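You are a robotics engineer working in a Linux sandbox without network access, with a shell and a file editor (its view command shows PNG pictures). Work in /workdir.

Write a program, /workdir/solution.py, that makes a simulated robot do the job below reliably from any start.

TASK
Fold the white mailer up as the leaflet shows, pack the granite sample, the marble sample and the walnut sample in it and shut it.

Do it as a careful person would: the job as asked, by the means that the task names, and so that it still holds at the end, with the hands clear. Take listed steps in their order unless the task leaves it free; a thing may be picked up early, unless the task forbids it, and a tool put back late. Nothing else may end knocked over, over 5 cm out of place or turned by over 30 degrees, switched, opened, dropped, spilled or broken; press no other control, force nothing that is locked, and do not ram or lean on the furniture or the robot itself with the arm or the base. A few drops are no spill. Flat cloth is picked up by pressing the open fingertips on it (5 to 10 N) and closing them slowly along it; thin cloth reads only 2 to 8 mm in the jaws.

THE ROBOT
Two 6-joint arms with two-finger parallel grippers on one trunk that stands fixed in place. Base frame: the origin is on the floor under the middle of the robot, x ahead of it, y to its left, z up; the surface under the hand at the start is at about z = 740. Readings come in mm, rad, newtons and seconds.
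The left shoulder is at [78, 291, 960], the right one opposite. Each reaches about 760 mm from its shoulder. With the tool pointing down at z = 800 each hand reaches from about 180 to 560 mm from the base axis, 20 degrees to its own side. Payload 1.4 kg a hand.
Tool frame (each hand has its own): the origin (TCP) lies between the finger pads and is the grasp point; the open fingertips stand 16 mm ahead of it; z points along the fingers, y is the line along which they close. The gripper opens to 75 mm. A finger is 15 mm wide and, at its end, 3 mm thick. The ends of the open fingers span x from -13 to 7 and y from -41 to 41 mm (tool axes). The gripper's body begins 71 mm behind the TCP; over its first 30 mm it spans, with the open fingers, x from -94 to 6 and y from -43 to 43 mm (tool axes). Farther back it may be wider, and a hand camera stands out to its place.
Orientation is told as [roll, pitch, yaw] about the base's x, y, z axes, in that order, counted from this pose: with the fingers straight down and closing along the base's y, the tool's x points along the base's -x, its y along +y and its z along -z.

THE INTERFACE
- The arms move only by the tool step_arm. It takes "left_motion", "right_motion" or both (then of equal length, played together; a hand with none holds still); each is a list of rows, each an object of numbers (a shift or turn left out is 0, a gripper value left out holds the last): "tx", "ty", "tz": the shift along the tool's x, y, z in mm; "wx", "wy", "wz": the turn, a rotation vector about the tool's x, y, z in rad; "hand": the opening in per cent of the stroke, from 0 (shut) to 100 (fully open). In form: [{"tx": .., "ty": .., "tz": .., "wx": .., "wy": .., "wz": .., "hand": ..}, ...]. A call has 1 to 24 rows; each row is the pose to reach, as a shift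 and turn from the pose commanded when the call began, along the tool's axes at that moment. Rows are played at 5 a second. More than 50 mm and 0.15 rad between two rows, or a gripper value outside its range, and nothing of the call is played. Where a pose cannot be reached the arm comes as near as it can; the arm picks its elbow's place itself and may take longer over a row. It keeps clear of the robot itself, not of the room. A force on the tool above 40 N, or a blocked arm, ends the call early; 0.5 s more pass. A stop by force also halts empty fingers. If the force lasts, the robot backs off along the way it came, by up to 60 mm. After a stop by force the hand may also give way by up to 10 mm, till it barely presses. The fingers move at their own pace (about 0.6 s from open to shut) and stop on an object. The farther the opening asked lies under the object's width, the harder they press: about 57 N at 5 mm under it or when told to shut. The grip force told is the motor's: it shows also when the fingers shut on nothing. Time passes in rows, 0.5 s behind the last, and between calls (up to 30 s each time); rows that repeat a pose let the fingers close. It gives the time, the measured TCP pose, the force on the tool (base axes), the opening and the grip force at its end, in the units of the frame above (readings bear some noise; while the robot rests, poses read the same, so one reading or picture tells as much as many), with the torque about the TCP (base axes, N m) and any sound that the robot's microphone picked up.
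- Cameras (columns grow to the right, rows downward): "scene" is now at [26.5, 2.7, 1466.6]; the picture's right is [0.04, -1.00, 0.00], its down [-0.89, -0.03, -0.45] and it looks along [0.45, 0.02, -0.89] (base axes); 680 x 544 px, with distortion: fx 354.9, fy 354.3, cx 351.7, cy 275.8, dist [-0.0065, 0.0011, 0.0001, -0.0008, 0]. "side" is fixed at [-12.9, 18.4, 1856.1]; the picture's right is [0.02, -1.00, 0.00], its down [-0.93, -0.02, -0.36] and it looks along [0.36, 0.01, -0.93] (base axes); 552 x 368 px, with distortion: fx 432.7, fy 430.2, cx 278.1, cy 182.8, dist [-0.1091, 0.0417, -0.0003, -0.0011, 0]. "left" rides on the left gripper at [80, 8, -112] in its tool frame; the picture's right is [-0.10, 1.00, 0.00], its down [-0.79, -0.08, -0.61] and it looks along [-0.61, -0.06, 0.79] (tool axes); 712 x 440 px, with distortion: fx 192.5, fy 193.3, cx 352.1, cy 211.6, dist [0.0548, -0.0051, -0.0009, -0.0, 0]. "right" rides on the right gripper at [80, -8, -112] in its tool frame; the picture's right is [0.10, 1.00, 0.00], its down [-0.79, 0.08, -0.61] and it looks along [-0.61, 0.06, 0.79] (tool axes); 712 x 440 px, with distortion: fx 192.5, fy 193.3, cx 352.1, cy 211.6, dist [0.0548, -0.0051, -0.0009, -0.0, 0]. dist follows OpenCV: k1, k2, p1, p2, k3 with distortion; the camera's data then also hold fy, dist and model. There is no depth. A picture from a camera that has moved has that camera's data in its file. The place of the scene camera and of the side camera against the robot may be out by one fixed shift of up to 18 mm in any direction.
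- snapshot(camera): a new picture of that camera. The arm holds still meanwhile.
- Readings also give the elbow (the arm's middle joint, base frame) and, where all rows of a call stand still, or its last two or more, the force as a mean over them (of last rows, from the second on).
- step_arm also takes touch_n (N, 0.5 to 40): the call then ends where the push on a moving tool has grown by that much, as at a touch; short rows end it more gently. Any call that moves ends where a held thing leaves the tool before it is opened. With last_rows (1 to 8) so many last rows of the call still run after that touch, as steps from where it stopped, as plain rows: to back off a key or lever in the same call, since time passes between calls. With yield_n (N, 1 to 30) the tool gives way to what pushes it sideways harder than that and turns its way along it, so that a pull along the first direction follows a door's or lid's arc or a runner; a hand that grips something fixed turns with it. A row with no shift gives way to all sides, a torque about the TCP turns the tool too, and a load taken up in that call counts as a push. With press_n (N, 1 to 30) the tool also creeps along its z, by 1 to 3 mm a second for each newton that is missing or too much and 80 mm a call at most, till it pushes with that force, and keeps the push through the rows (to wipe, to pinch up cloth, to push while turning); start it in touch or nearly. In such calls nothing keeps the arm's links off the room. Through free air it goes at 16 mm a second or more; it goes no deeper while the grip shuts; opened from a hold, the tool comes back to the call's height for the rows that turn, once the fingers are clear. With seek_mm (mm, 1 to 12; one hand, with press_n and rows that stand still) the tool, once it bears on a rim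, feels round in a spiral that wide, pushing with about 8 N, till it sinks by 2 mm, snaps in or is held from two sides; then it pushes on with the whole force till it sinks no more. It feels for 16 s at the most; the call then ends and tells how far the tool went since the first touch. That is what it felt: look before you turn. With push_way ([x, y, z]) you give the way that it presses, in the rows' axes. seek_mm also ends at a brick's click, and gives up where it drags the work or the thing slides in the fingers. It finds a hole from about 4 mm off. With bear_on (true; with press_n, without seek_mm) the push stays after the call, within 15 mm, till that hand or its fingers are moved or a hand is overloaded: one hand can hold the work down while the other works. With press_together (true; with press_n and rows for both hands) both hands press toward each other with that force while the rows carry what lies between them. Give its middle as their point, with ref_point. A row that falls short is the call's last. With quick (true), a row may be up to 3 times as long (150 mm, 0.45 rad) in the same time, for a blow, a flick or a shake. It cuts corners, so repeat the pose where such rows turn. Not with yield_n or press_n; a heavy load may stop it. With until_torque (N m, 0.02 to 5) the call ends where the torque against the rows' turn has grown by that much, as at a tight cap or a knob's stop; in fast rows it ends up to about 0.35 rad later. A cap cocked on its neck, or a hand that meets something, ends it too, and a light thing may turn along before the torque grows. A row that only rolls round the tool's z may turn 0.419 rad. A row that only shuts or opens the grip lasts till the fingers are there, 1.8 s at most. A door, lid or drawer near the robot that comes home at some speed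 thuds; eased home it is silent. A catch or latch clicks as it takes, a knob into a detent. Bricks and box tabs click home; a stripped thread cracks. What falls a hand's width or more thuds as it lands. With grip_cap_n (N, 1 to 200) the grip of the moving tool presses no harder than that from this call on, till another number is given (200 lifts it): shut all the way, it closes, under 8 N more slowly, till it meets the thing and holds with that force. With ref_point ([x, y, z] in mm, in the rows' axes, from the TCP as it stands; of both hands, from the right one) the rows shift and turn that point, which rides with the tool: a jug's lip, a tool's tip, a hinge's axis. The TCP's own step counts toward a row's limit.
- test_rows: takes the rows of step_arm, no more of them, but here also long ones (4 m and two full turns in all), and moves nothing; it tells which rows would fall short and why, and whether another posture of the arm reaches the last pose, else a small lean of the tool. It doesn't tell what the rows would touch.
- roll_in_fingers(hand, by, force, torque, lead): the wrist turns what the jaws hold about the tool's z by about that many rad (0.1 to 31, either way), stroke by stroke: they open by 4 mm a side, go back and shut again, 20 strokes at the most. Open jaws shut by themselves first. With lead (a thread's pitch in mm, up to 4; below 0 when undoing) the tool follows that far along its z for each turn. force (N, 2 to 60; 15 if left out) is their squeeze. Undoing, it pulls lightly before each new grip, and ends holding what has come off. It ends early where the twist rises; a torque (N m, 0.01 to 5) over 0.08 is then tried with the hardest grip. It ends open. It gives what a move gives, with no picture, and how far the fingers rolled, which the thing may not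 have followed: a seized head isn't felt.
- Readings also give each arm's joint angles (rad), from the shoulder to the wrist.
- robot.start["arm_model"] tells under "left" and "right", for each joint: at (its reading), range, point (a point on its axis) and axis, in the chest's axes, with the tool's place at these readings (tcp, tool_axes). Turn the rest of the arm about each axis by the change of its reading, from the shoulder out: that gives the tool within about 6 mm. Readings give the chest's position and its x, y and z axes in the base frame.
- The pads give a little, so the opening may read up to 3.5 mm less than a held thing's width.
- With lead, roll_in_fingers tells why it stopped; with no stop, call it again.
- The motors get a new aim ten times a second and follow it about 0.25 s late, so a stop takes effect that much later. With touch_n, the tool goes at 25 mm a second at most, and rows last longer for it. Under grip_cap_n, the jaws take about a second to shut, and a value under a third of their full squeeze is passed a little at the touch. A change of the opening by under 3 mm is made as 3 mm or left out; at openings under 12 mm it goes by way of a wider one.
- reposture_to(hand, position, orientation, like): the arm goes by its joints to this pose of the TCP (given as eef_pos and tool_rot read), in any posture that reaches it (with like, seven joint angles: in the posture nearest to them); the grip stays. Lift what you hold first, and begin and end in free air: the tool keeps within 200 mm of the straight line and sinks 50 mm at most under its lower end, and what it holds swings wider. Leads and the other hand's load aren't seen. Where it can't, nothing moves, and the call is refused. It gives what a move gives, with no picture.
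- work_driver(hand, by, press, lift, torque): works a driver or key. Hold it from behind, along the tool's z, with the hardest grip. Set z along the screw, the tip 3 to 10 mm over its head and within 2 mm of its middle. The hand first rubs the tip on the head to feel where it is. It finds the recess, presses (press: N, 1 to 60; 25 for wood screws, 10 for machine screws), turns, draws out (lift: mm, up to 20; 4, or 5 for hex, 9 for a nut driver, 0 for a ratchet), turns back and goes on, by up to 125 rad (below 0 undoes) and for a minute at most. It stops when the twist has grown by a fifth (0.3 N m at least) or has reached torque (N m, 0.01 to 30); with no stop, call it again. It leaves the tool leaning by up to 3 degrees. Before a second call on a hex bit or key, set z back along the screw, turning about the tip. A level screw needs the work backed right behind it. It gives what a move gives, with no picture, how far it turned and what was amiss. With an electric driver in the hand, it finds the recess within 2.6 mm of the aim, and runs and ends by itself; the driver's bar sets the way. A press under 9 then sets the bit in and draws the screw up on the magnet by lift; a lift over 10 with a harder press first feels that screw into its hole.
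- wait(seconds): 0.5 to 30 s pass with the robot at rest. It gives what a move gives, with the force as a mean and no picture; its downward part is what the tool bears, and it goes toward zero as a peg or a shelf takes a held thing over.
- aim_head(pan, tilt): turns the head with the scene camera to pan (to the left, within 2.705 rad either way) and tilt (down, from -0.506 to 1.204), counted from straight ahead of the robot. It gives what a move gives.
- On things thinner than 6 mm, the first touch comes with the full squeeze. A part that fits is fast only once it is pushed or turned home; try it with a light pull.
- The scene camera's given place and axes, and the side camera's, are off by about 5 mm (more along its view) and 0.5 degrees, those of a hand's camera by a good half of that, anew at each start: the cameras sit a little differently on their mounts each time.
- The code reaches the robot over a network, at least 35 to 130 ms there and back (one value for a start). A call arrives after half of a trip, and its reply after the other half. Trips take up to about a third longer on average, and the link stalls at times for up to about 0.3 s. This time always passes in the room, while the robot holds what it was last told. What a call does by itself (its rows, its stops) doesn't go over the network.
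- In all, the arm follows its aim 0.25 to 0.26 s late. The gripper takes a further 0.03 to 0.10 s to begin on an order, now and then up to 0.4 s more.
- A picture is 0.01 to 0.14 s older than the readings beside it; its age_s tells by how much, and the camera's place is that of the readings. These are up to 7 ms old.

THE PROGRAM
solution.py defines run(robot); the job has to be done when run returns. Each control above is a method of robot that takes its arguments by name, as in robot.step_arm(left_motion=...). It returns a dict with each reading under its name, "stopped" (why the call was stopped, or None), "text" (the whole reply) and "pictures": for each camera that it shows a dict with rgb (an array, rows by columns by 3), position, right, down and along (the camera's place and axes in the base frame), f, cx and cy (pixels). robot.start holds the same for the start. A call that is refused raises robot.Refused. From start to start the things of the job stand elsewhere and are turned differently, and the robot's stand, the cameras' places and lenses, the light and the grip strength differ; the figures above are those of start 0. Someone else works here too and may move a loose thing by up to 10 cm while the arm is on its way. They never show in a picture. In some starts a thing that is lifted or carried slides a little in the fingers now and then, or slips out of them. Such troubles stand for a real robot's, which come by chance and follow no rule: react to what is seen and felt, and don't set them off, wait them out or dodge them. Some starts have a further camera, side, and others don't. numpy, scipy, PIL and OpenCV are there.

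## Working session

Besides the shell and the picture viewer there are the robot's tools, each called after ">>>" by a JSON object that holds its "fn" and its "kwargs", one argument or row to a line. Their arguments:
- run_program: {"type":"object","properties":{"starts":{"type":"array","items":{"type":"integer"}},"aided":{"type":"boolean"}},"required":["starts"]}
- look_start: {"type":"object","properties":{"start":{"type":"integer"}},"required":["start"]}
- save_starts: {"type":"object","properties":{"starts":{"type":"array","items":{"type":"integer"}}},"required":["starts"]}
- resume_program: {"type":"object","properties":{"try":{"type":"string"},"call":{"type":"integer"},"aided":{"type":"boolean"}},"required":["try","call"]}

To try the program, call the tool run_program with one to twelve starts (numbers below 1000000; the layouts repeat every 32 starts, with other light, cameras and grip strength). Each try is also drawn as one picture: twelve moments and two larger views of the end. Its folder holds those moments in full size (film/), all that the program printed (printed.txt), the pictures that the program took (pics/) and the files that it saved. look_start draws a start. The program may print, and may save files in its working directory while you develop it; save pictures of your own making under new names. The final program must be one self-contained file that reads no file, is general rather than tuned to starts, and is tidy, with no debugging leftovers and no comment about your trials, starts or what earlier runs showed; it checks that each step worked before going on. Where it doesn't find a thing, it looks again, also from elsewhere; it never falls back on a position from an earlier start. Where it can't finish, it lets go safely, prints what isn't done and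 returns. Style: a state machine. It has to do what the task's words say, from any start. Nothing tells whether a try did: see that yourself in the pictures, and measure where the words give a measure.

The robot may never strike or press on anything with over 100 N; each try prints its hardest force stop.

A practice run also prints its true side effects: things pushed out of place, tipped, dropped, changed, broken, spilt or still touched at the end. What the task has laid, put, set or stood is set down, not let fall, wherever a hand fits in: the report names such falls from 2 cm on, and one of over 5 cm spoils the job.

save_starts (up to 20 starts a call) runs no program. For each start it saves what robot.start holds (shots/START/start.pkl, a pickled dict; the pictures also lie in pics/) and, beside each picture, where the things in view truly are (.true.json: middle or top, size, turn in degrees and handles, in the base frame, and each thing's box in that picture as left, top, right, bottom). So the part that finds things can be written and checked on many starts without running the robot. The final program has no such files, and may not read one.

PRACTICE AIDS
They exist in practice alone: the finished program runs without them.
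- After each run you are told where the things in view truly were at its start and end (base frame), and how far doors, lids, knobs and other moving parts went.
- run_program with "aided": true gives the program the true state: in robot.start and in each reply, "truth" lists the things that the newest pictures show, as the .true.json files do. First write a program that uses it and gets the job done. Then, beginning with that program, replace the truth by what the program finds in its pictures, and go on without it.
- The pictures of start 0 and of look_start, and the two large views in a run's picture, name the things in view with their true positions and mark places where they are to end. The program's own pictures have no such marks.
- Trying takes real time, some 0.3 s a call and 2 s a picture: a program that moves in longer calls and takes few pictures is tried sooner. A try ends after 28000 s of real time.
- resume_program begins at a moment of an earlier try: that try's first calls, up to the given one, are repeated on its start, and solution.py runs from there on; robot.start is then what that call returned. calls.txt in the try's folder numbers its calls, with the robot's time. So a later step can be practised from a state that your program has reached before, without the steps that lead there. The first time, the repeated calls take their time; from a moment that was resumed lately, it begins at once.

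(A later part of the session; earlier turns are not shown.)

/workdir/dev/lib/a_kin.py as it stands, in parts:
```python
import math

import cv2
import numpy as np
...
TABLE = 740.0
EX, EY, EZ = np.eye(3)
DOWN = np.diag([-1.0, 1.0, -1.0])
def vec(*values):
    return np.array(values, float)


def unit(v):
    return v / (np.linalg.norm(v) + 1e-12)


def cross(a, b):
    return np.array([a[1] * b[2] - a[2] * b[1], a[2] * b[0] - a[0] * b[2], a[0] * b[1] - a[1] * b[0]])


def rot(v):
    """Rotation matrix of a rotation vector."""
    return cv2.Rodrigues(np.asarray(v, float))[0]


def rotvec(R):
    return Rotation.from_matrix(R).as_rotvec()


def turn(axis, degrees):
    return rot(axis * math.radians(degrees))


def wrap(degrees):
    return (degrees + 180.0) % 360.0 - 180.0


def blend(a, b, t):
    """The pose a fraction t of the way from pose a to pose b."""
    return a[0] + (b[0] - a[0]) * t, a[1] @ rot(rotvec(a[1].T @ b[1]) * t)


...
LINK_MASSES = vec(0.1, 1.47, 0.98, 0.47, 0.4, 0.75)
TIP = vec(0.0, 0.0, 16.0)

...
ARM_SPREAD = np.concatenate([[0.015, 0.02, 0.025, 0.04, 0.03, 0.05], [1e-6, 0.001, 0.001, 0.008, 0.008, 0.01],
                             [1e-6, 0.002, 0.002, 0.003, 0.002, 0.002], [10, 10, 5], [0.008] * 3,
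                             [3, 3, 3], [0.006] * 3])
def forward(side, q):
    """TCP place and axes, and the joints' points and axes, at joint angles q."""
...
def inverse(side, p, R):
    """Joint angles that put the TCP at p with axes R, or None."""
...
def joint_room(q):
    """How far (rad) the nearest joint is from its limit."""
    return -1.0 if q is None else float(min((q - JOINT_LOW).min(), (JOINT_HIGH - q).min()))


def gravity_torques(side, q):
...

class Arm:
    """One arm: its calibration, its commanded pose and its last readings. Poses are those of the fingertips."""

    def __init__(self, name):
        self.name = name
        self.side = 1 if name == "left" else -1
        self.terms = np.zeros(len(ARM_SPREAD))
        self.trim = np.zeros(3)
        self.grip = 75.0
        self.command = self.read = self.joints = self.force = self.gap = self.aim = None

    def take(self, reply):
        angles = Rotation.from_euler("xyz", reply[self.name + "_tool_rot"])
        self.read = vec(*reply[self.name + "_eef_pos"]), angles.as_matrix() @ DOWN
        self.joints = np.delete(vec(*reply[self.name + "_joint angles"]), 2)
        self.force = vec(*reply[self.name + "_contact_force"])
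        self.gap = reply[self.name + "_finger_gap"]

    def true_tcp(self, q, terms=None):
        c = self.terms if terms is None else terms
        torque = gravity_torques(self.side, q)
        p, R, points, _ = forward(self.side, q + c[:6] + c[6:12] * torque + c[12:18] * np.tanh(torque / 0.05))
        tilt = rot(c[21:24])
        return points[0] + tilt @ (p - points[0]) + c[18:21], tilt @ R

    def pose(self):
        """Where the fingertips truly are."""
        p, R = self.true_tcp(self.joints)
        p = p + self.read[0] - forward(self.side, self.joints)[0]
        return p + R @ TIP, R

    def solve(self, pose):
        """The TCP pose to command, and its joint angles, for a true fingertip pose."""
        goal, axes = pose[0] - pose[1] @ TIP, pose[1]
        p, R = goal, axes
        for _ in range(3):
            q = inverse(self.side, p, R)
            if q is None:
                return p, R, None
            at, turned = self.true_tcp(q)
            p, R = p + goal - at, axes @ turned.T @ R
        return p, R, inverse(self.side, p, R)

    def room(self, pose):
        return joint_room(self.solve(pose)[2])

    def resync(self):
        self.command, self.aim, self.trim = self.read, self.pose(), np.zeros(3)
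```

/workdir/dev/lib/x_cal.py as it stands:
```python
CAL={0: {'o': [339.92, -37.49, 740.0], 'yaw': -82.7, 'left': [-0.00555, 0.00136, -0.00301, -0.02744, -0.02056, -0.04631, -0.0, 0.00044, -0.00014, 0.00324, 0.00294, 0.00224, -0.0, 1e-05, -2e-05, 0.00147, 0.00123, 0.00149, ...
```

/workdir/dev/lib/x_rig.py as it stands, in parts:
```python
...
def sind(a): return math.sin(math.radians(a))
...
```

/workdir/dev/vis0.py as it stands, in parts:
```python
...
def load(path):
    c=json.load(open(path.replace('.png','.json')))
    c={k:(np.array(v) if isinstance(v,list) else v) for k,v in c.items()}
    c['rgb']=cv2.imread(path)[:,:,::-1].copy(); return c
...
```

>>> {"fn": "run_program", "kwargs": {
  "starts": [0],
  "aided": true
}}

```text
start 0: the program ran to its end; ended at 76 s after 55 calls; force stops 6, the hardest at 63 N; side effects: none; picture: runs/014_start0/film.png
truly, at the start (base frame, mm): white mailer middle [340.0, -38.0, 741.0], turned -83.0 degrees; granite sample middle [283.0, 331.0, 749.0], turned -8.0 degrees; white mailer inside top [344.0, -37.0, 743.0], turned -83.0 degrees; marble sample middle [475.0, 270.0, 749.0], turned -80.0 degrees; walnut sample middle [514.0, -388.0, 749.0], turned 160.0 degrees; white mailer right front ear middle [266.0, -180.0, 741.0], turned to -0.0 degrees (shut 90.0, open 0.0); white mailer right outer wall middle [358.0, -176.0, 741.0], turned to 0.0 degrees (shut 90.0, open 0.0); white mailer right wall top middle [362.0, -211.0, 741.0], turned to 0.0 degrees (shut 90.0, open 0.0); white mailer front wall middle [248.0, -49.0, 741.0], turned to 0.0 degrees (shut 90.0, open 0.0); white mailer left inner wall middle [313.0, 170.0, 741.0], turned to 0.0 degrees (shut 90.0, open 0.0);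 white mailer right inner wall middle [366.0, -245.0, 741.0], turned to 0.0 degrees (shut 90.0, open 0.0); white mailer left wall top middle [318.0, 136.0, 741.0], turned to 0.0 degrees (shut 90.0, open 0.0); white mailer left outer wall middle [322.0, 101.0, 741.0], turned to 0.0 degrees (shut 90.0, open 0.0); white mailer right back ear middle [448.0, -157.0, 741.0], turned to 0.0 degrees (shut 90.0, open 0.0); white mailer left front ear middle [232.0, 82.0, 741.0], turned to -0.0 degrees (shut 90.0, open 0.0); white mailer back wall middle [432.0, -26.0, 741.0], turned to -0.0 degrees (shut 90.0, open 0.0)
truly, at the end (base frame, mm): white mailer middle [340.0, -38.0, 741.0], turned -83.0 degrees; granite sample middle [283.0, 331.0, 749.0], turned -8.0 degrees; white mailer inside top [344.0, -37.0, 743.0], turned -83.0 degrees; marble sample middle [475.0, 270.0, 749.0], turned -80.0 degrees; walnut sample middle [514.0, -388.0, 749.0], turned 160.0 degrees; white mailer right inner wall middle [366.0, -245.0, 741.0], turned to 0.0 degrees (shut 90.0, open 0.0); white mailer right wall top middle [362.0, -211.0, 741.0], turned to 0.0 degrees (shut 90.0, open 0.0); white mailer right outer wall middle [358.0, -176.0, 741.0], turned to 0.0 degrees (shut 90.0, open 0.0); white mailer right front ear middle [266.0, -180.0, 741.0], turned to -0.0 degrees (shut 90.0, open 0.0); white mailer right back ear middle [448.0, -157.0, 741.0], turned to 0.0 degrees (shut 90.0, open 0.0); white mailer right lid wing middle [539.0, -134.0, 741.0], turned to 0.0 degrees (shut 90.0, open 0.0); white mailer left inner wall middle [313.0, 170.0, 741.0], turned to 0.0 degrees (shut 90.0, open 0.0); white mailer front wall middle [248.0, -49.0, 741.0], turned to 0.0 degrees (shut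 90.0, open 0.0); white mailer left wall top middle [318.0, 136.0, 741.0], turned to 0.0 degrees (shut 90.0, open 0.0); white mailer back wall middle [432.0, -26.0, 741.0], turned to -0.0 degrees (shut 90.0, open 0.0); white mailer left outer wall middle [322.0, 101.0, 741.0], turned to 0.0 degrees (shut 90.0, open 0.0)
truly, parts that move: white mailer right front ear turns from 90 (shut) to 0 (open) degrees: -0 at the start, -0 to -0 on the way, -0 at the end; white mailer right outer wall turns from 90 (shut) to 0 (open) degrees: 0 at the start, 0 to 0 on the way, 0 at the end; white mailer right wall top turns from 90 (shut) to 0 (open) degrees: 0 at the start, 0 to 0 on the way, 0 at the end; white mailer front wall turns from 90 (shut) to 0 (open) degrees: 0 at the start, 0 to 0 on the way, 0 at the end; white mailer left inner wall turns from 90 (shut) to 0 (open) degrees: 0 at the start, 0 to 0 on the way, 0 at the end; white mailer right inner wall turns from 90 (shut) to 0 (open) degrees: 0 at the start, 0 to 0 on the way, 0 at the end; white mailer left wall top turns from 90 (shut) to 0 (open) degrees: 0 at the start, 0 to 0 on the way, 0 at the end; white mailer left outer wall turns from 90 (shut) to 0 (open) degrees: 0 at the start, 0 to 0 on the way, 0 at the end
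   [48] ['stopped in row 3 (right hand): the force on the tool passed its limit at 48 N (the readings are from after the stop); the commanded pose is now the measured one']
   [49] ['stopped in row 3 (right hand): the force on the tool passed its limit at 51 N (the readings are from after the stop); the commanded pose is now the measured one']
   [50] ['stopped in row 4 (right hand): the force on the tool passed its limit at 63 N (the readings are from after the stop); the commanded pose is now the measured one']
   [52] ['stopped in row 2 (right hand): the force on the tool passed its limit at 61 N (the readings are from after the stop); the commanded pose is now the measured one']
   [53] ['stopped in row 2 (right hand): the force on the tool passed its limit at 60 N (the readings are from after the stop); the commanded pose is now the measured one']
   [54] ['stopped in row 2 (right hand): the force on the tool passed its limit at 51 N (the readings are from after the stop); the commanded pose is now the measured one']
```

```bash
cd /workdir; cat > dev/stiff.py <<'E'
exec(open('/workdir/dev/lib/a_kin.py').read())
import pickle,glob
np.set_printoptions(precision=2,suppress=True,linewidth=170)
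D=pickle.load(open(sorted(glob.glob('/workdir/runs/*/stiff.pkl'))[-1],'rb'))
DQ=[];TAU=[]
for d in D:
    n,cmd,q,F,M,read=d[1]
    qc=inverse(-1,*cmd); qr=inverse(-1,*read); p,R,pts,ax=forward(-1,q)
    J=np.vstack([np.cross(ax,p-pts).T/1000,ax.T]); tau=J.T@np.r_[F,M]
    DQ.append(qr-qc);TAU.append(tau)
DQ=np.array(DQ);TAU=np.array(TAU)
for j in range(6):
    A=np.c_[DQ[:,j],np.ones(len(DQ))]; k=np.linalg.lstsq(A,TAU[:,j],rcond=None)[0]
    print(j,k,(TAU[:,j]-A@k).std().round(3),TAU[:,j].std().round(3))
print('free air dq (mrad)'); print(DQ[0::9]*1000); print(DQ[8::9]*1000)
print(TAU[0::9]); print(TAU[8::9])
E
python3 dev/stiff.py
```

```text
0 [212.46   0.01] 0.552 1.02
1 [252.67  -0.34] 1.48 2.524
2 [170.44  -0.42] 1.017 1.262
3 [31.03  0.04] 0.517 0.708
4 [17.39 -0.  ] 0.206 0.295
5 [ 9.91 -0.02] 0.078 0.1
free air dq (mrad)
[[-0.33  0.73 -6.16  8.73 -2.09  5.22]
 [ 2.99 -6.61  4.57  1.17 -0.18  8.68]
 [ 1.99 -7.01  6.98 -5.52  4.17  3.77]
 [ 3.66 -9.04  4.45  3.01  2.53  5.2 ]
 [-2.39 -8.44  1.81  7.04 -4.47 -2.01]
 [-5.57 -3.93  2.56  6.47 -0.35 -5.28]]
[[-1.65  1.93  2.28 -2.86 -8.76 -0.09]
 [-0.51  1.53  2.96 -0.44 -6.18 -0.81]
 [-1.38 -2.96 10.11 -8.57 -7.62  2.07]
 [-2.23  2.6  -2.79  3.21 -6.12 -0.56]
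 [-1.8  -1.41  3.89 -2.2  -2.39 -0.15]
 [ 0.87 10.05  0.61 -5.89  1.32 -1.39]]
[[-0.37 -0.52 -0.25  0.07  0.11 -0.  ]
 [ 0.08  0.27  1.12  0.85 -0.02  0.05]
 [ 0.24 -0.03  0.24  0.22 -0.08  0.07]
 [ 0.59 -0.05  1.11  0.95 -0.46  0.28]
 [ 0.09 -0.66 -0.21 -0.   -0.05 -0.01]
 [ 0.17 -0.74 -0.46 -0.19 -0.12  0.01]]
[[ 0.25  0.58 -0.05 -0.43 -0.12  0.03]
 [-0.31  0.46  0.36 -0.01  0.17 -0.07]
 [ 0.21  0.52  0.11 -0.14 -0.02 -0.04]
 [-0.09  0.37 -0.12 -0.3   0.16 -0.1 ]
 [ 0.08  1.22  0.57  0.15 -0.09  0.04]
 [-0.09  0.29 -0.15 -0.07  0.09 -0.08]]
```

```bash
cd /workdir; sed -i 's/^for d in D:/for d in D[:46]:/' dev/stiff.py; sed -i '/^print(/d' dev/stiff.py; cat >> dev/stiff.py <<'E'
for j in range(6):
    A=np.c_[TAU[:,j],np.ones(len(DQ))]; k=np.linalg.lstsq(A,DQ[:,j],rcond=None)[0]; print(j,1/k[0])
for d in D[:46:1][18:46]:
    n,cmd,q,F,M,read=d[1]; print((read[0]+read[1]@TIP-cmd[0]-cmd[1]@TIP),F,M)
E
python3 dev/stiff.py
```

```text
0 [222.94   0.02] 0.548 1.101
1 [324.17   0.5 ] 1.211 2.612
2 [179.54  -0.55] 0.97 1.266
3 [30.95  0.04] 0.548 0.741
4 [17.22 -0.  ] 0.218 0.312
5 [10.28 -0.02] 0.077 0.102
0 296.3133391635885
1 412.9969491921579
2 435.45261729025043
3 68.23782728908665
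4 33.61309538542075
5 23.929613622284368
[-0.05  0.36  0.97] [-0.8  0.6  0.6] [-0.04, 0.03, -0.03]
[-1.08  1.91  3.36] [-3.4  0.5  5.4] [-0.01, -0.04, 0.03]
[-0.85  2.08  7.  ] [-5.  -0.6  8.5] [-0.01, -0.08, 0.06]
[-8.45  2.44  7.36] [-7.6 -2.   8.6] [0.04, -0.07, 0.1]
[6.67 1.99 7.22] [ 3.4 -3.5  5.2] [-0.03, 0.02, 0.03]
[-1.22 -3.94  6.81] [-5.8 -9.1 12.2] [0.02, -0.09, 0.09]
[-0.56  6.18  7.4 ] [-2.6  4.1  4.2] [0.05, 0.03, 0.0]
[-0.74  0.96  1.31] [ 2.8 -1.7 -1.9] [0.05, 0.02, 0.01]
[-1.06  0.8   0.09] [ 0.6  0.5 -1.6] [0.11, -0.02, 0.02]
[-0.7   1.16  1.94] [-2.4  2.4  3.1] [0.06, 0.09, -0.05]
[-0.3   1.9   3.93] [-3.5  0.4  6.3] [-0.13, 0.02, 0.0]
[-0.04  1.93  7.64] [-2.8 -5.1 11.2] [0.0, -0.11, 0.03]
[-7.53  2.39  7.43] [-5.4 -7.8 13.5] [-0.03, -0.09, 0.08]
[6.92 1.87 7.36] [ 2.1 -6.9 12.3] [-0.05, 0.01, 0.02]
[-0.94 -3.87  7.07] [ -3.3 -16.4  19.4] [-0.1, -0.14, 0.1]
[-0.5   6.97  7.66] [-0.5  1.9  5.5] [0.02, 0.06, -0.03]
[-0.49  1.88  1.72] [ 1.5 -2.8 -1. ] [0.06, -0.05, 0.02]
[0.34 0.16 0.44] [ 0.6 -0.4 -2.1] [0.04, -0.04, 0.01]
[-0.54 -0.25  2.21] [-0.6  0.1  2.2] [0.01, 0.09, 0.03]
[-0.08 -0.29  3.78] [-10.8  -0.5  17.7] [0.02, -0.18, 0.04]
[-0.65  0.25  6.56] [-16.1  -0.6  31.1] [-0.06, -0.25, 0.03]
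[-10.29  -0.77   3.06] [-21.2  -1.   33.5] [-0.08, -0.29, 0.13]
[7.59 0.57 7.57] [-6.9 -0.3 17.6] [-0.03, -0.05, -0.02]
[-0.24 -6.57  6.51] [-19.   -2.5  29.8] [-0.09, -0.22, 0.1]
[-0.52  5.11  7.23] [-12.    0.8  25.6] [-0.08, 0.0, -0.07]
[0.15 0.53 1.81] [-5.2 -1.6  5.8] [0.0, -0.09, 0.0]
[-0.85 -0.37 -0.2 ] [ 0.6  0.2 -3.6] [0.08, -0.07, 0.01]
[-1.76 -1.42 -0.03] [-0.1  0.7  3.3] [-0.02, 0.09, -0.03]
```

```bash
cd /workdir
python3 - <<'E'
s=open('/workdir/dev/lib/a_kin.py').read()
s=s.replace("import math\n","import math\nfrom collections import namedtuple\n",1)
s=s.replace('''def blend(a, b, t):
    """The pose a fraction t of the way from pose a to pose b."""
    return a[0] + (b[0] - a[0]) * t, a[1] @ rot(rotvec(a[1].T @ b[1]) * t)
''','''def sind(degrees):
    return math.sin(math.radians(degrees))


def cosd(degrees):
    return math.cos(math.radians(degrees))


def tool_axes(pointing, camera):
    """Axes of a tool whose fingers point one way and whose camera side faces, as near as it can, another."""
    z = unit(vec(*pointing))
    x = unit(vec(*camera) - (vec(*camera) @ z) * z)
    return np.array([x, cross(z, x), z]).T


# A fingertip pose, with the opening (mm) and the force (N) that the fingertips are to exert there.
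Step = namedtuple("Step", "p R grip push", defaults=(0.0, np.zeros(3)))


def blend(a, b, t):
    """The step a fraction t of the way from step a to step b."""
    return Step(a.p + (b.p - a.p) * t, a.R @ rot(rotvec(a.R.T @ b.R) * t), a.grip + (b.grip - a.grip) * t,
                a.push + (b.push - a.push) * t)
''')
s=s.replace("TIP = vec","STIFFNESS = vec(240, 330, 240, 40, 21, 12)\nTIP = vec")
i=s.index("class Arm:")
s=s[:i]+'''class Arm:
    """One arm: its calibration, its commanded pose and its last readings. Poses are those of the fingertips."""

    def __init__(self, name):
        self.name = name
        self.side = 1 if name == "left" else -1
        self.base = vec(60, 300 * self.side, TABLE)
        self.terms = np.zeros(len(ARM_SPREAD))
        self.trim = np.zeros(3)
        self.command = self.read = self.joints = self.force = self.gap = self.aim = None

    def take(self, reply):
        angles = Rotation.from_euler("xyz", reply[self.name + "_tool_rot"])
        self.read = vec(*reply[self.name + "_eef_pos"]), angles.as_matrix() @ DOWN
        self.joints = np.delete(vec(*reply[self.name + "_joint angles"]), 2)
        self.force = vec(*reply[self.name + "_contact_force"])
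        self.gap = reply[self.name + "_finger_gap"]

    def true_tcp(self, q, terms=None):
        c = self.terms if terms is None else terms
        torque = gravity_torques(self.side, q)
        p, R, points, _ = forward(self.side, q + c[:6] + c[6:12] * torque + c[12:18] * np.tanh(torque / 0.05))
        tilt = rot(c[21:24])
        return points[0] + tilt @ (p - points[0]) + c[18:21], tilt @ R

    def pose(self):
        """Where the fingertips truly are."""
        p, R = self.true_tcp(self.joints)
        p = p + self.read[0] - forward(self.side, self.joints)[0]
        return Step(p + R @ TIP, R, self.gap)

    def solve(self, step):
        """The joint angles to command for a step, or None."""
        goal = step.p - step.R @ TIP
        p, R = goal, step.R
        q = inverse(self.side, p, R)
        for _ in range(2):
            if q is None:
                return None
            at, turned = self.true_tcp(q)
            p, R = p + goal - at, step.R @ turned.T @ R
            q = inverse(self.side, p, R)
        if q is not None and step.push.any():
            _, _, points, axes = forward(self.side, q)
            q = q + np.cross(axes, step.p - points) @ step.push / 1000 / STIFFNESS
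        return q

    def reaches(self, step, margin=0.06):
        q = self.solve(step)
        return joint_room(q) > margin and q[2] > 0.55

    def leaned(self, step):
        """The step, with the fingers leaning outward as far as the reach calls for."""
        axis = cross(unit((step.p - self.base) * [1, 1, 0]), EZ)
        for degrees in range(0, 46, 3):
            tried = step._replace(R=turn(axis, degrees) @ step.R)
            if self.reaches(tried):
                return tried
        return step

    def resync(self):
        grip = self.gap if self.aim is None else self.aim.grip
        self.command, self.aim, self.trim = self.read, self.pose()._replace(grip=grip), np.zeros(3)
'''
open('/workdir/dev/lib/a_kin.py','w').write(s)
E
mkdir -p dev/old; mv dev/lib/x_rig.py dev/e[1-8].py dev/old/
cat > dev/lib/b_rig.py <<'E'


# ---------------------------------------------------------------- motion

class Trouble(Exception):
    """A step of the job did not work."""


class Rig:
    """Both arms, moved through true fingertip poses."""

    def __init__(self, robot):
        self.robot = robot
        self.left, self.right = self.arms = Arm("left"), Arm("right")
        self.take(robot.start)
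        for arm in self.arms:
            arm.resync()

    def take(self, reply):
        self.reply = reply
        for arm in self.arms:
            arm.take(reply)

    def other(self, arm):
        return self.left if arm is self.right else self.right

    def move(self, *jobs, speed=25.0, **options):
        """Moves arms along straight lines through their steps, at so many mm a row. False if it was stopped."""
        plans = []
        for arm, way in jobs:
            at, steps = arm.aim, []
            for step in way if isinstance(way, list) else [way]:
                count = max(np.linalg.norm(step.p - at.p) / speed, np.linalg.norm(rotvec(at.R.T @ step.R)) / 0.11,
                            np.linalg.norm(step.push - at.push) / 5, 1)
                count = math.ceil(count - 1e-6)
                steps += [blend(at, step, i / count) for i in range(1, count + 1)]
                at = step
            plans.append((arm, [(step, arm.solve(step._replace(p=step.p + arm.trim))) for step in steps]))
        return self.play(plans, options)

    def swing(self, *jobs):
        """Moves arms by their joints through free air, each through its steps."""
        plans = []
        for arm, way in jobs:
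            arm.trim = np.zeros(3)
            at, rows = inverse(arm.side, *arm.command), []
            at = arm.joints if at is None else at
            for step in way if isinstance(way, list) else [way]:
                q = arm.solve(step)
                if q is None:
                    raise Trouble(f"the {arm.name} hand can't reach {step.p.round()}")
                count = math.ceil(max(np.abs(q - at)[:3].sum() / 0.1, np.abs(q - at).sum() / 0.2, 1))
                rows += [(step, at + (q - at) * i / count) for i in range(1, count + 1)]
                at = q
            plans.append((arm, rows))
        return self.play(plans, {})

    def play(self, plans, options):
        plans = [(arm, self.spaced(arm, rows)) for arm, rows in plans]
        length = max(len(rows) for _, rows in plans)
        plans = [(arm, rows + rows[-1:] * (length - len(rows))) for arm, rows in plans]
        for first in range(0, length, 24):
            motion = {}
            for arm, rows in plans:
                p0, R0 = arm.command
                motion[arm.name + "_motion"] = [
                    dict(zip(("tx", "ty", "tz", "wx", "wy", "wz", "hand"),
                             map(float, (*R0.T @ (p - p0), *rotvec(R0.T @ R), np.clip(step.grip / 0.75, 0, 100)))))
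                    for step, p, R in rows[first:first + 24]]
            self.take(self.robot.step_arm(**motion, **options))
            halted = self.reply["stopped"] or "short" in self.reply["text"]
            for arm, rows in plans:
                step, p, R = rows[first:first + 24][-1]
                arm.aim, arm.command = step, (p, R)
                if halted:
                    arm.resync()
            if halted:
                return False
        return True

    @staticmethod
    def spaced(arm, rows):
        """TCP poses for the rows' joint angles, with more rows put in where one would be too long."""
        out, at = [], Step(*arm.command)
        for step, q in rows:
            if joint_room(q) < 0.004:
                raise Trouble(f"the {arm.name} hand can't reach {step.p.round()}")
            to = Step(*forward(arm.side, q)[:2])
            count = math.ceil(max(np.linalg.norm(to.p - at.p) / 45, np.linalg.norm(rotvec(at.R.T @ to.R)) / 0.14, 0.5))
            out += [(step, *blend(at, to, i / count)[:2]) for i in range(1, count + 1)]
            at = to
        return out

    def settle(self, *arms, tolerance=0.8):
        """Takes out what the soft joints leave of the way, in free air."""
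        for _ in range(3):
            errors = [(arm, arm.aim.p - arm.pose().p) for arm in arms]
            errors = [(arm, error) for arm, error in errors if np.linalg.norm(error) > tolerance]
            if not errors:
                return
            for arm, error in errors:
                arm.trim = np.clip(arm.trim + 0.9 * error, -8, 8)
            self.move(*[(arm, arm.aim) for arm, _ in errors])

    def wait(self, seconds):
        self.take(self.robot.wait(seconds=seconds))
E
cat > dev/lib/c_box.py <<'E'


# ---------------------------------------------------------------- the mailer

# The mailer's own axes: X along the front wall to the right, Y toward the lid, Z up; the origin is under the floor's
# middle. A panel is (parent, a point of its crease, the way it extends from there, its outline), all of the flat blank.
def mirrored(points, sx=-1, sy=1):
    return [(x * sx, y * sy) for x, y in points]


def both_halves(half):
    return half + mirrored(half)[::-1]


EAR = [(105, 63.5), (108, 63.5), (160, 65), (163.7, 69), (163.7, 106.8), (138.7, 120.6), (105, 123)]
WING = [(97, 127.4), (100.1, 127.6), (114.5, 132.2), (129.2, 144.4), (142, 161.3), (152, 178.4), (152.1, 219.1),
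        (97, 238.4)]
PANELS = {
    "floor": (None, (0, 0), (0, 1), both_halves([(108.3, -61.5), (108.3, 61.5)])),
    "front": ("floor", (0, -61.5), (0, -1), both_halves([(105, -61.5), (105, -124.7), (10, -124.8), (7, -118), (2, -115)])),
    "back": ("floor", (0, 61.5), (0, 1), both_halves([(105, 61.5), (105, 124.5)])),
    "lid": ("back", (0, 124.5), (0, 1), both_halves([(98.5, 124.5), (98.5, 244.3)])),
    "tuck": ("lid", (0, 244.3), (0, 1), both_halves([(93, 244.3), (93, 284.8), (86.7, 295.7), (75.5, 301.9)])),
}
for sx, end in ((-1, "left "), (1, "right ")):
    PANELS.update({
        end + "front ear": ("front", (105 * sx, 0), (sx, 0), mirrored(EAR, sx, -1)),
        end + "back ear": ("back", (105 * sx, 0), (sx, 0), mirrored(EAR, sx)),
        end + "wing": ("lid", (97 * sx, 0), (sx, 0), mirrored(WING, sx)),
        end + "outer": ("floor", (108.3 * sx, 0), (sx, 0),
                        mirrored([(108.3, -62), (171.3, -63), (171.3, 63), (108.3, 62)], sx)),
        end + "top": (end + "outer", (171.3 * sx, 0), (sx, 0),
                      mirrored([(171.3, -61), (178, -59.1), (178, 59.1), (171.3, 61)], sx)),
        end + "inner": (end + "top", (178 * sx, 0), (sx, 0),
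                        mirrored([(178, -59.1), (241.3, -56), (241.3, 56), (178, 59.1)], sx)),
    })


class Mailer:
    """Where the mailer lies and how far each crease is folded (degrees)."""

    def __init__(self, x, y, yaw, folds=()):
        self.origin, self.yaw, self.axes = vec(x, y, TABLE), yaw, turn(EZ, yaw)
        self.folds = {name: 0.0 for name in PANELS} | dict(folds)

    def at(self, X, Y, Z):
        return self.origin + self.axes @ vec(X, Y, Z)

    def local(self, p):
        return (p - self.origin) @ self.axes

    def placing(self, name, folds=None):
        """Rotation and shift that take a panel's points from the flat blank to the mailer as it is folded."""
        parent, crease, way, _ = PANELS[name]
        if parent is None:
            return np.eye(3), np.zeros(3)
        R, t = self.placing(parent, folds)
        angle = (folds or {}).get(name, self.folds[name])
        fold, pivot = turn(vec(way[1], -way[0], 0), angle), vec(*crease, 1.5)
        return R @ fold, R @ (pivot - fold @ pivot) + t

    def points(self, name, flat, folds=None):
        """Base-frame places of points (X, Y, Z of the flat blank) on a panel."""
        R, t = self.placing(name, folds)
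        return (np.asarray(flat, float) @ R.T + t) @ self.axes.T + self.origin


class Hand:
    """An arm's steps in the mailer's axes, with X counted toward the arm's own side."""

    def __init__(self, arm, mailer):
        self.arm, self.mailer, self.end = arm, mailer, arm.name + " "
        self.axes = mailer.axes * [-arm.side, 1, 1]

    def __call__(self, place, pointing, camera, grip=0.0, push=(0, 0, 0)):
        R = tool_axes(self.axes @ pointing, self.axes @ camera)
        return self.arm.leaned(Step(self.mailer.origin + self.axes @ place, R, grip, self.axes @ push))

    def local(self, p):
        return (p - self.mailer.origin) @ self.axes
E
cat > dev/lib/x_dev.py <<'E'

import pickle, time
np.set_printoptions(precision=1,suppress=True,linewidth=170)
NAMES={'front wall':'front','back wall':'back','lid':'lid','tuck flap':'tuck'}
for e in('left ','right '): NAMES.update({e+'front ear':e+'front ear',e+'back ear':e+'back ear',e+'outer wall':e+'outer',e+'wall top':e+'top',e+'inner wall':e+'inner',e+'lid wing':e+'wing'})
def short(n): return ''.join(w[0] for w in n.split()) if ' ' in n else n
class Dev(Rig):
    def __init__(s,robot):
        s.log=[]; s.n=0; s.folds={}; s.off=hasattr(robot,'offline'); super().__init__(robot)
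    def take(s,r):
        super().take(r)
        if r is not s.robot.start:
            s.n+=1
            extra=[l for l in r['text'].split('\n') if l.strip() and (':' not in l or not l.startswith(('left_','right_','clock','chest','head','stops so')))]
            if extra: print('   [%d]'%s.n,str(extra)[:230])
    def snap(s,cam,label=''):
        r=s.robot.snapshot(camera=cam); s.n+=1; c=dict(r['pictures'][cam]); d=dict(c); d['png']=cv2.imencode('.png',d.pop('rgb')[:,:,::-1])[1]
        s.truth=r.get('truth') or []; s.T={t['name'][13:]:t for t in s.truth if t['name'].startswith('white mailer')}
        s.seen={NAMES[k]:t['now'] for k,t in s.T.items() if k in NAMES}; s.folds.update(s.seen)
        s.log.append(dict(cam=cam,pic=d,n=s.n,label=label,truth=s.truth,folds=dict(s.folds),read={k:v for k,v in s.reply.items() if k not in('pictures','truth')},terms={a.name:a.terms for a in s.arms}))
        return c
    def save(s):
        if not s.off: pickle.dump(s.log,open('log.pkl','wb'))
    def expect(s,box,**folds):
        box.folds.update({k.replace('_',' '):v for k,v in folds.items()})
        if s.off: s.robot.box=box
    def tell(s,label,hand=None,cam='scene',**folds):
        if hand: s.expect(hand.mailer,**folds)
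        if s.off: return s.robot.report(label)
        s.snap(cam,label); m=s.T.get('',{}); t=f"{hand.local(hand.arm.pose().p)} F{hand.arm.force@hand.axes}" if hand else ''
        print(f'[{s.n}]',label,t,'|',*(m.get('centre') or []),m.get('yaw'),m.get('tilt') or '','|',' '.join(f"{short(k)}={v:.0f}" for k,v in s.seen.items() if abs(v)>1.5))
    def truebox(s,cam='scene'):
        if s.off: return s.robot.box
        s.snap(cam,'box'); T=s.T; m=T['']; yaw=m['yaw']; ref={'front wall':(0,-61.5),'back wall':(0,61.5),'left outer wall':(-108.3,0),'right outer wall':(108.3,0)}
        A=np.array([(0,0)]+[ref[k] for k in ref if k in T]); P=np.array([m['centre'][:2]]+[T[k]['pivot'][:2] for k in ref if k in T])
        if len(A)>3:
            a=A-A.mean(0);b=P-P.mean(0); yaw=yaw+wrap(math.degrees(math.atan2((a[:,0]*b[:,1]-a[:,1]*b[:,0]).sum(),(a*b).sum()))-yaw)/2
        o=P.mean(0)-turn(EZ,yaw)[:2,:2]@A.mean(0); print(f'[{s.n}] box',o,round(yaw,1),' '.join(f"{short(k)}={v:.0f}" for k,v in s.folds.items() if abs(v)>1.5))
        return Mailer(*o,yaw,s.folds)
def setup(robot,st=None):
    rig=Dev(robot)
    if st is None:
        c=[t for t in robot.start['truth'] if t['name']=='white mailer'][0]['centre']
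        st=min(CAL,key=lambda k:np.hypot(*(np.array(CAL[k]['o'][:2])-c[:2])))
    for a in rig.arms: a.terms=np.array(CAL[st][a.name]); a.resync()
    return rig
E
cat > dev/mk.sh <<'E'
#!/bin/bash
cd /workdir/dev; cat lib/[a-w]_*.py lib/x_dev.py lib/x_cal.py "$@" > ../solution.py; python3 -m py_compile ../solution.py
E
cat > dev/off.py <<'E'
# offline kinematic + clearance check of /workdir/solution.py: python3 dev/off.py x y yaw
import sys,pickle
exec(open('/workdir/solution.py').read())
from scipy.spatial import cKDTree
def cloud(g,side):
    P=[];tag=[]
    for s in range(0,72,6):
        xb=np.interp(s,[0,51,71],[-6,-50,-90]); t=np.interp(s,[0,26,71],[2,9,22])
        for x in np.linspace(xb,6,max(2,int((6-xb)/10))):
            for sg in(1,-1): P+= [(x,sg*(g/2+t),-s),(x,sg*g/2,-s)]; tag+=['tip' if s<25 else 'finger']*2
    for s in(87,102,117):
        for x in np.linspace(-94,6,8):
            for y in np.linspace(-43,43,7): P.append((x,y,-s)); tag.append('body')
    for s in range(125,220,15):
        for a in range(0,360,30): r=32 if s<160 else 42; P.append((-44+r*cosd(a),r*sind(a),-s)); tag.append('motor')
    for d in np.array(np.meshgrid(*[[-1,0,1]]*3)).reshape(3,-1).T: P.append(vec(80,8*side,-132)+d*16); tag.append('cam')
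    for t in np.linspace(0,1,6): P.append(vec(-10,0,-150)*t+vec(70,8*side,-140)*(1-t)); tag.append('cam')
    return np.array(P),np.array(tag)
GRID={}
for n,(par,cr,way,poly) in PANELS.items():
    c=np.array(poly,np.float32); lo,hi=c.min(0),c.max(0)
    g=[(x,y,1.5) for x in np.arange(lo[0],hi[0]+1,4) for y in np.arange(lo[1],hi[1]+1,4) if cv2.pointPolygonTest(c,(float(x),float(y)),False)>=0]
    GRID[n]=np.array(g+[(*p,1.5) for p in poly])
class Fake:
    offline=True; Refused=RuntimeError
    def __init__(s,box):
        st=pickle.load(open('/workdir/shots/0/start.pkl','rb')); s.box=box; s.worst={}
        s.pose={n:(vec(*st[n+'_eef_pos']),Rotation.from_euler('xyz',st[n+'_tool_rot']).as_matrix()@DOWN) for n in('left','right')}; s.gap=dict(left=75,right=75)
        s.start=s.reply(); s.rows=0
    def reply(s):
        r=dict(stopped=None,text='',clock=0,truth=[dict(name='white mailer',centre=[340,-38,741])])
        for n,(p,R) in s.pose.items():
            q=inverse(1 if n=='left' else -1,p,R)
            r.update({n+'_eef_pos':list(p),n+'_tool_rot':list(Rotation.from_matrix(R@DOWN.T).as_euler('xyz')),n+'_joint angles':list(np.insert(q,2,0)),n+'_contact_force':[0,0,0],n+'_finger_gap':s.gap[n],n+'_finger_force':0})
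        return r
    def note(s,k,v):
        if v<s.worst.get(k,1e9): s.worst[k]=v
    def clouds(s):
        C={}
        for n,(p,R) in s.pose.items():
            side=1 if n=='left' else -1; q=inverse(side,p,R); pts=forward(side,q)[2]; s.note(n[0]+' joints',joint_room(q)*100)
            a=Arm(n); a.terms=np.array(CAL[0][n]); p,R=a.true_tcp(q)
            P,tag=cloud(s.gap[n],side); P=(P+TIP)@R.T+p; C[n]=P,tag
            s.note(n[0]+' table',P[(tag!='tip')&(tag!='finger'),2].min()-740); s.note(n[0]+' wristx',pts[4][0]-170); s.note(n[0]+' handx',P[P[:,2]<850,0].min()-140 if (P[:,2]<850).any() else 999)
        return C
    def step_arm(s,**k):
        base=dict(s.pose); N=len(k.get('left_motion') or k['right_motion']); s.rows+=N
        for i in range(N):
            for n in s.pose:
                if n+'_motion' in k:
                    r=k[n+'_motion'][i]; p,R=base[n]; s.pose[n]=p+R@[r['tx'],r['ty'],r['tz']],R@rot([r['wx'],r['wy'],r['wz']]); s.gap[n]=r['hand']*.75
            if i%2==0 or i==N-1: C=s.clouds(); s.note('hands',cKDTree(C['left'][0]).query(C['right'][0])[0].min())
        return s.reply()
    def wait(s,seconds): return s.reply()
    def report(s,label):
        C=s.clouds(); out=[f'{k}={v:.0f}' for k,v in s.worst.items() if v<(8 if 'joints' in k else 20)]; s.worst={}
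        for pn,g in GRID.items():
            T=cKDTree(s.box.points(pn,g))
            for n,(P,tag) in C.items():
                d=T.query(P)[0]
                for t in('finger','body','motor','cam'):
                    if d[tag==t].min()<(5 if t=='finger' else 9): out.append(f'{n[0]}.{t}~{short(pn)}')
        z=[np.round(s.box.axes.T@s.pose[n][1][:,2],2).tolist() for n in s.pose]
        print(label,z,*out)
a=[float(v) for v in sys.argv[1:4]] or [375,0,-90]
f=Fake(Mailer(*a)); run(f); print('rows',f.rows)
E
cat > dev/f1.py <<'E'
def rest(rig,*arms):
    rig.swing(*[(a,Step(vec(300,300*a.side,900),tool_axes((0,0,-1),(-1,0,0)))) for a in arms or rig.arms])
def drag(rig,box,goal,spots,press=7):
    def step(arm,t,Z,N=0,drive=0):
        m=lambda t:Mailer(*(box.origin+(goal.origin-box.origin)*t)[:2],box.yaw+wrap(goal.yaw-box.yaw)*t).at(*spots[arm],Z)
        return arm.leaned(Step(m(t),tool_axes((0,-.35*arm.side,-1),(-1,.3*arm.side,0)),0,-N*EZ+drive*unit(m(t+.01)-m(t))))
    rig.swing(*[(a,step(a,0,50)) for a in spots]); rig.move(*[(a,step(a,0,8)) for a in spots],speed=15); rig.settle(*spots)
    rig.move(*[(a,[step(a,0,2),step(a,0,2,press)]) for a in spots],speed=4); print('press',[a.force for a in spots])
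    n=max(4,int(max(np.linalg.norm(step(a,1,0).p-step(a,0,0).p) for a in spots)/8))
    rig.move(*[(a,[step(a,i/n,2,press,.55*press) for i in range(n+1)]) for a in spots],speed=50); print('lag',[(a.aim.p-a.pose().p,a.force) for a in spots])
    rig.move(*[(a,[step(a,1,2,press),step(a,1,4),step(a,1,50)]) for a in spots],speed=15)
def pin(rig,H,X,Y,pointing,camera,N=16):
    rig.move((H.arm,H((X,Y,9),pointing,camera)),speed=18); rig.settle(H.arm,tolerance=1.5)
    rig.move((H.arm,[H((X,Y,3),pointing,camera),H((X,Y,2.5),pointing,camera,push=(0,0,-N))]),speed=4); print('pin',H.local(H.arm.pose().p),H.arm.force@H.axes)
def unpin(rig,H,dx=0,dy=0,dz=70):
    a=H.arm.aim._replace(push=np.zeros(3)); rig.move((H.arm,[a,a._replace(p=a.p+6*EZ),a._replace(p=a.p+H.axes@(dx,dy,dz))]),speed=15)
def back_wall(rig,box):
    W,H=Hand(rig.right,box),Hand(rig.left,box); A=W.arm; C=(0,-1,0); t=lambda l,c='scene',**k:rig.tell(l,W,c,**k)
    hp,hc=(-.25,.62,-.75),(1,0,0)
    rig.swing((H.arm,H((45,-20,60),hp,hc)),(A,W((162,186,50),(0,0,-1),C)))
    pin(rig,H,45,-20,hp,hc)
    rig.move((A,W((162,186,6),(0,0,-1),C)),speed=15); rig.settle(A)
    rig.move((A,[W((161,186,0),(0,0,-1),C,push=(0,0,-4)),W((152,186,0),(0,0,-1),C,push=(-3,0,-3)),W((152,186,1),(0,0,-1),C,push=(-3,0,0)),W((151,185,16),(0,0,-1),C,push=(-3,0,0))]),speed=3); t('lift','right')
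    def arc(X,r,a,p,off=5,push=(0,0,0)): return W((X,61.5+r*cosd(a)+off*sind(a),1.5+r*sind(a)-off*cosd(a)),(-cosd(p),0,-sind(p)),C,push=push)
    rig.move((A,[arc(146,122,14,70,0,(-2,0,0)),arc(135,120,20,55,0)]),speed=4); t('20','right',back=10,right_wing=30)
    rig.move((A,[arc(120,110,35,45),arc(105,95,50,42)]),speed=6); t('50',back=45,right_wing=30)
    rig.move((A,[arc(95,75,65,42),arc(92,57,80,42),arc(90,54,95,42)]),speed=6); t('95',back=95,right_wing=10)
    rig.move((A,[arc(90,54,110,42),arc(90,54,125,42),arc(90,54,138,42)]),speed=6); t('138',back=138)
    rig.wait(5)
    rig.move((A,[arc(90,54,120,42),arc(90,54,100,42),arc(90,54,70,42,10),arc(200,54,70,42,10)]),speed=12); t('released',back=80)
    unpin(rig,H,20,-30)
def run(robot):
    rig=setup(robot)
    try:
        rest(rig); box=rig.truebox()
        drag(rig,box,Mailer(375,0,-90),{rig.left:(-140,0),rig.right:(140,0)}); rest(rig); box=rig.truebox()
        back_wall(rig,box); rest(rig); box=rig.truebox()
    finally: rig.save()
E
dev/mk.sh f1.py; python3 dev/off.py
```

```text
press [array([0., 0., 0.]), array([0., 0., 0.])]
lag [(array([ 1.1, -4.2,  4.4]), array([0., 0., 0.])), (array([0.7, 4.3, 4.5]), array([0., 0., 0.]))]
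pin [ 53.3 -38.4 -16.6] [0. 0. 0.]
lift [[0.22, 0.54, -0.81], [-0.1, 0.15, -0.98]] l.finger~floor l.finger~front
20 [[0.22, 0.54, -0.81], [-0.61, 0.04, -0.79]] l.finger~floor l.finger~front
50 [[0.22, 0.54, -0.81], [-0.75, -0.03, -0.66]] l.finger~floor l.finger~front r.finger~rw
95 [[0.22, 0.54, -0.81], [-0.75, -0.04, -0.66]] l.finger~floor l.finger~front r.finger~rw
138 [[0.22, 0.54, -0.81], [-0.75, -0.04, -0.66]] l.finger~floor l.finger~front l.body~lid l.body~tuck l.motor~tuck
released [[0.22, 0.54, -0.81], [-0.76, -0.03, -0.65]] l.finger~floor l.finger~front
rows 195
```

>>> {"fn": "run_program", "kwargs": {
  "starts": [0],
  "aided": true
}}

```text
start 0: the program crashed; ended at 3 s after 1 calls; force stops 0; side effects: none; picture: runs/015_start0/film.png
truly, at the start (base frame, mm): white mailer middle [340.0, -38.0, 741.0], turned -83.0 degrees; granite sample middle [283.0, 331.0, 749.0], turned -8.0 degrees; white mailer inside top [344.0, -37.0, 743.0], turned -83.0 degrees; marble sample middle [475.0, 270.0, 749.0], turned -80.0 degrees; walnut sample middle [514.0, -388.0, 749.0], turned 160.0 degrees; white mailer right front ear middle [266.0, -180.0, 741.0], turned to -0.0 degrees (shut 90.0, open 0.0); white mailer right outer wall middle [358.0, -176.0, 741.0], turned to 0.0 degrees (shut 90.0, open 0.0); white mailer right wall top middle [362.0, -211.0, 741.0], turned to 0.0 degrees (shut 90.0, open 0.0); white mailer front wall middle [248.0, -49.0, 741.0], turned to 0.0 degrees (shut 90.0, open 0.0); white mailer left inner wall middle [313.0, 170.0, 741.0], turned to 0.0 degrees (shut 90.0, open 0.0); white mailer right inner wall middle [366.0, -245.0, 741.0], turned to 0.0 degrees (shut 90.0, open 0.0); white mailer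 left wall top middle [318.0, 136.0, 741.0], turned to 0.0 degrees (shut 90.0, open 0.0); white mailer left outer wall middle [322.0, 101.0, 741.0], turned to 0.0 degrees (shut 90.0, open 0.0); white mailer right back ear middle [448.0, -157.0, 741.0], turned to 0.0 degrees (shut 90.0, open 0.0); white mailer left front ear middle [232.0, 82.0, 741.0], turned to -0.0 degrees (shut 90.0, open 0.0); white mailer back wall middle [432.0, -26.0, 741.0], turned to -0.0 degrees (shut 90.0, open 0.0)
truly, at the end (base frame, mm): white mailer middle [340.0, -38.0, 741.0], turned -83.0 degrees; granite sample middle [283.0, 331.0, 749.0], turned -8.0 degrees; white mailer inside top [344.0, -37.0, 743.0], turned -83.0 degrees; marble sample middle [475.0, 270.0, 749.0], turned -80.0 degrees; walnut sample middle [514.0, -388.0, 749.0], turned 160.0 degrees; white mailer right inner wall middle [366.0, -245.0, 741.0], turned to 0.0 degrees (shut 90.0, open 0.0); white mailer right wall top middle [362.0, -211.0, 741.0], turned to 0.0 degrees (shut 90.0, open 0.0); white mailer right front ear middle [266.0, -180.0, 741.0], turned to -0.0 degrees (shut 90.0, open 0.0); white mailer left inner wall middle [313.0, 170.0, 741.0], turned to 0.0 degrees (shut 90.0, open 0.0); white mailer right outer wall middle [358.0, -176.0, 741.0], turned to 0.0 degrees (shut 90.0, open 0.0); white mailer left wall top middle [318.0, 136.0, 741.0], turned to 0.0 degrees (shut 90.0, open 0.0); white mailer left outer wall middle [322.0, 101.0, 741.0], turned to 0.0 degrees (shut 90.0, open 0.0); white mailer right back ear middle [448.0, -157.0, 741.0], turned to 0.0 degrees (shut 90.0, open 0.0); white mailer left back ear middle [414.0, 105.0, 741.0], turned to 0.0 degrees (shut 90.0, open 0.0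); white mailer left front ear middle [232.0, 82.0, 741.0], turned to -0.0 degrees (shut 90.0, open 0.0); white mailer front wall middle [248.0, -49.0, 741.0], turned to 0.0 degrees (shut 90.0, open 0.0)
truly, parts that move: white mailer right front ear turns from 90 (shut) to 0 (open) degrees: -0 at the start, -0 to -0 on the way, -0 at the end; white mailer right outer wall turns from 90 (shut) to 0 (open) degrees: 0 at the start, 0 to 0 on the way, 0 at the end; white mailer right wall top turns from 90 (shut) to 0 (open) degrees: 0 at the start, 0 to 0 on the way, 0 at the end; white mailer front wall turns from 90 (shut) to 0 (open) degrees: 0 at the start, 0 to 0 on the way, 0 at the end; white mailer left inner wall turns from 90 (shut) to 0 (open) degrees: 0 at the start, 0 to 0 on the way, 0 at the end; white mailer right inner wall turns from 90 (shut) to 0 (open) degrees: 0 at the start, 0 to 0 on the way, 0 at the end; white mailer left wall top turns from 90 (shut) to 0 (open) degrees: 0 at the start, 0 to 0 on the way, 0 at the end; white mailer left outer wall turns from 90 (shut) to 0 (open) degrees: 0 at the start, 0 to 0 on the way, 0 at the end
   [1] ["left joints allow a turn about the tool's z of: [2.269, -2.094]", "right joints allow a turn about the tool's z of: [2.269, -2.094]"]
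Traceback (most recent call last):
  File "solution.py", line 469, in run
    drag(rig,box,Mailer(375,0,-90),{rig.left:(-140,0),rig.right:(140,0)}); rest(rig); box=rig.truebox()
    ~~~~^^^^^^^^^^^^^^^^^^^^^^^^^^^^^^^^^^^^^^^^^^^^^^^^^^^^^^^^^^^^^^^^^
  File "solution.py", line 440, in drag
    rig.swing(*[(a,step(a,0,50)) for a in spots]); rig.move(*[(a,step(a,0,8)) for a in spots],speed=15); rig.settle(*spots)
                   ~~~~^^^^^^^^
  File "solution.py", line 439, in step
    return arm.leaned(Step(m(t),tool_axes((0,-.35*arm.side,-1),(-1,.3*arm.side,0)),0,-N*EZ+drive*unit(m(t+.01)-m(t))))
                           ~^^^
  File "solution.py", line 438, in <lambda>
    m=lambda t:Mailer(*(box.origin+(goal.origin-box.origin)*t)[:2],box.yaw+wrap(goal.yaw-box.yaw)*t).at(*spots[arm],Z)
                        ^^^^^^^^^^
AttributeError: 'function' object has no attribute 'origin'
```

```bash
cd /workdir; sed -i "s/s.off=hasattr(robot,'offline')/s.off=getattr(robot,'offline',None) is True/; s/('left_','right_','clock'/('left_','right_','left joints','right joints','clock'/" dev/lib/x_dev.py; dev/mk.sh f1.py
```

```text
(no output)
```

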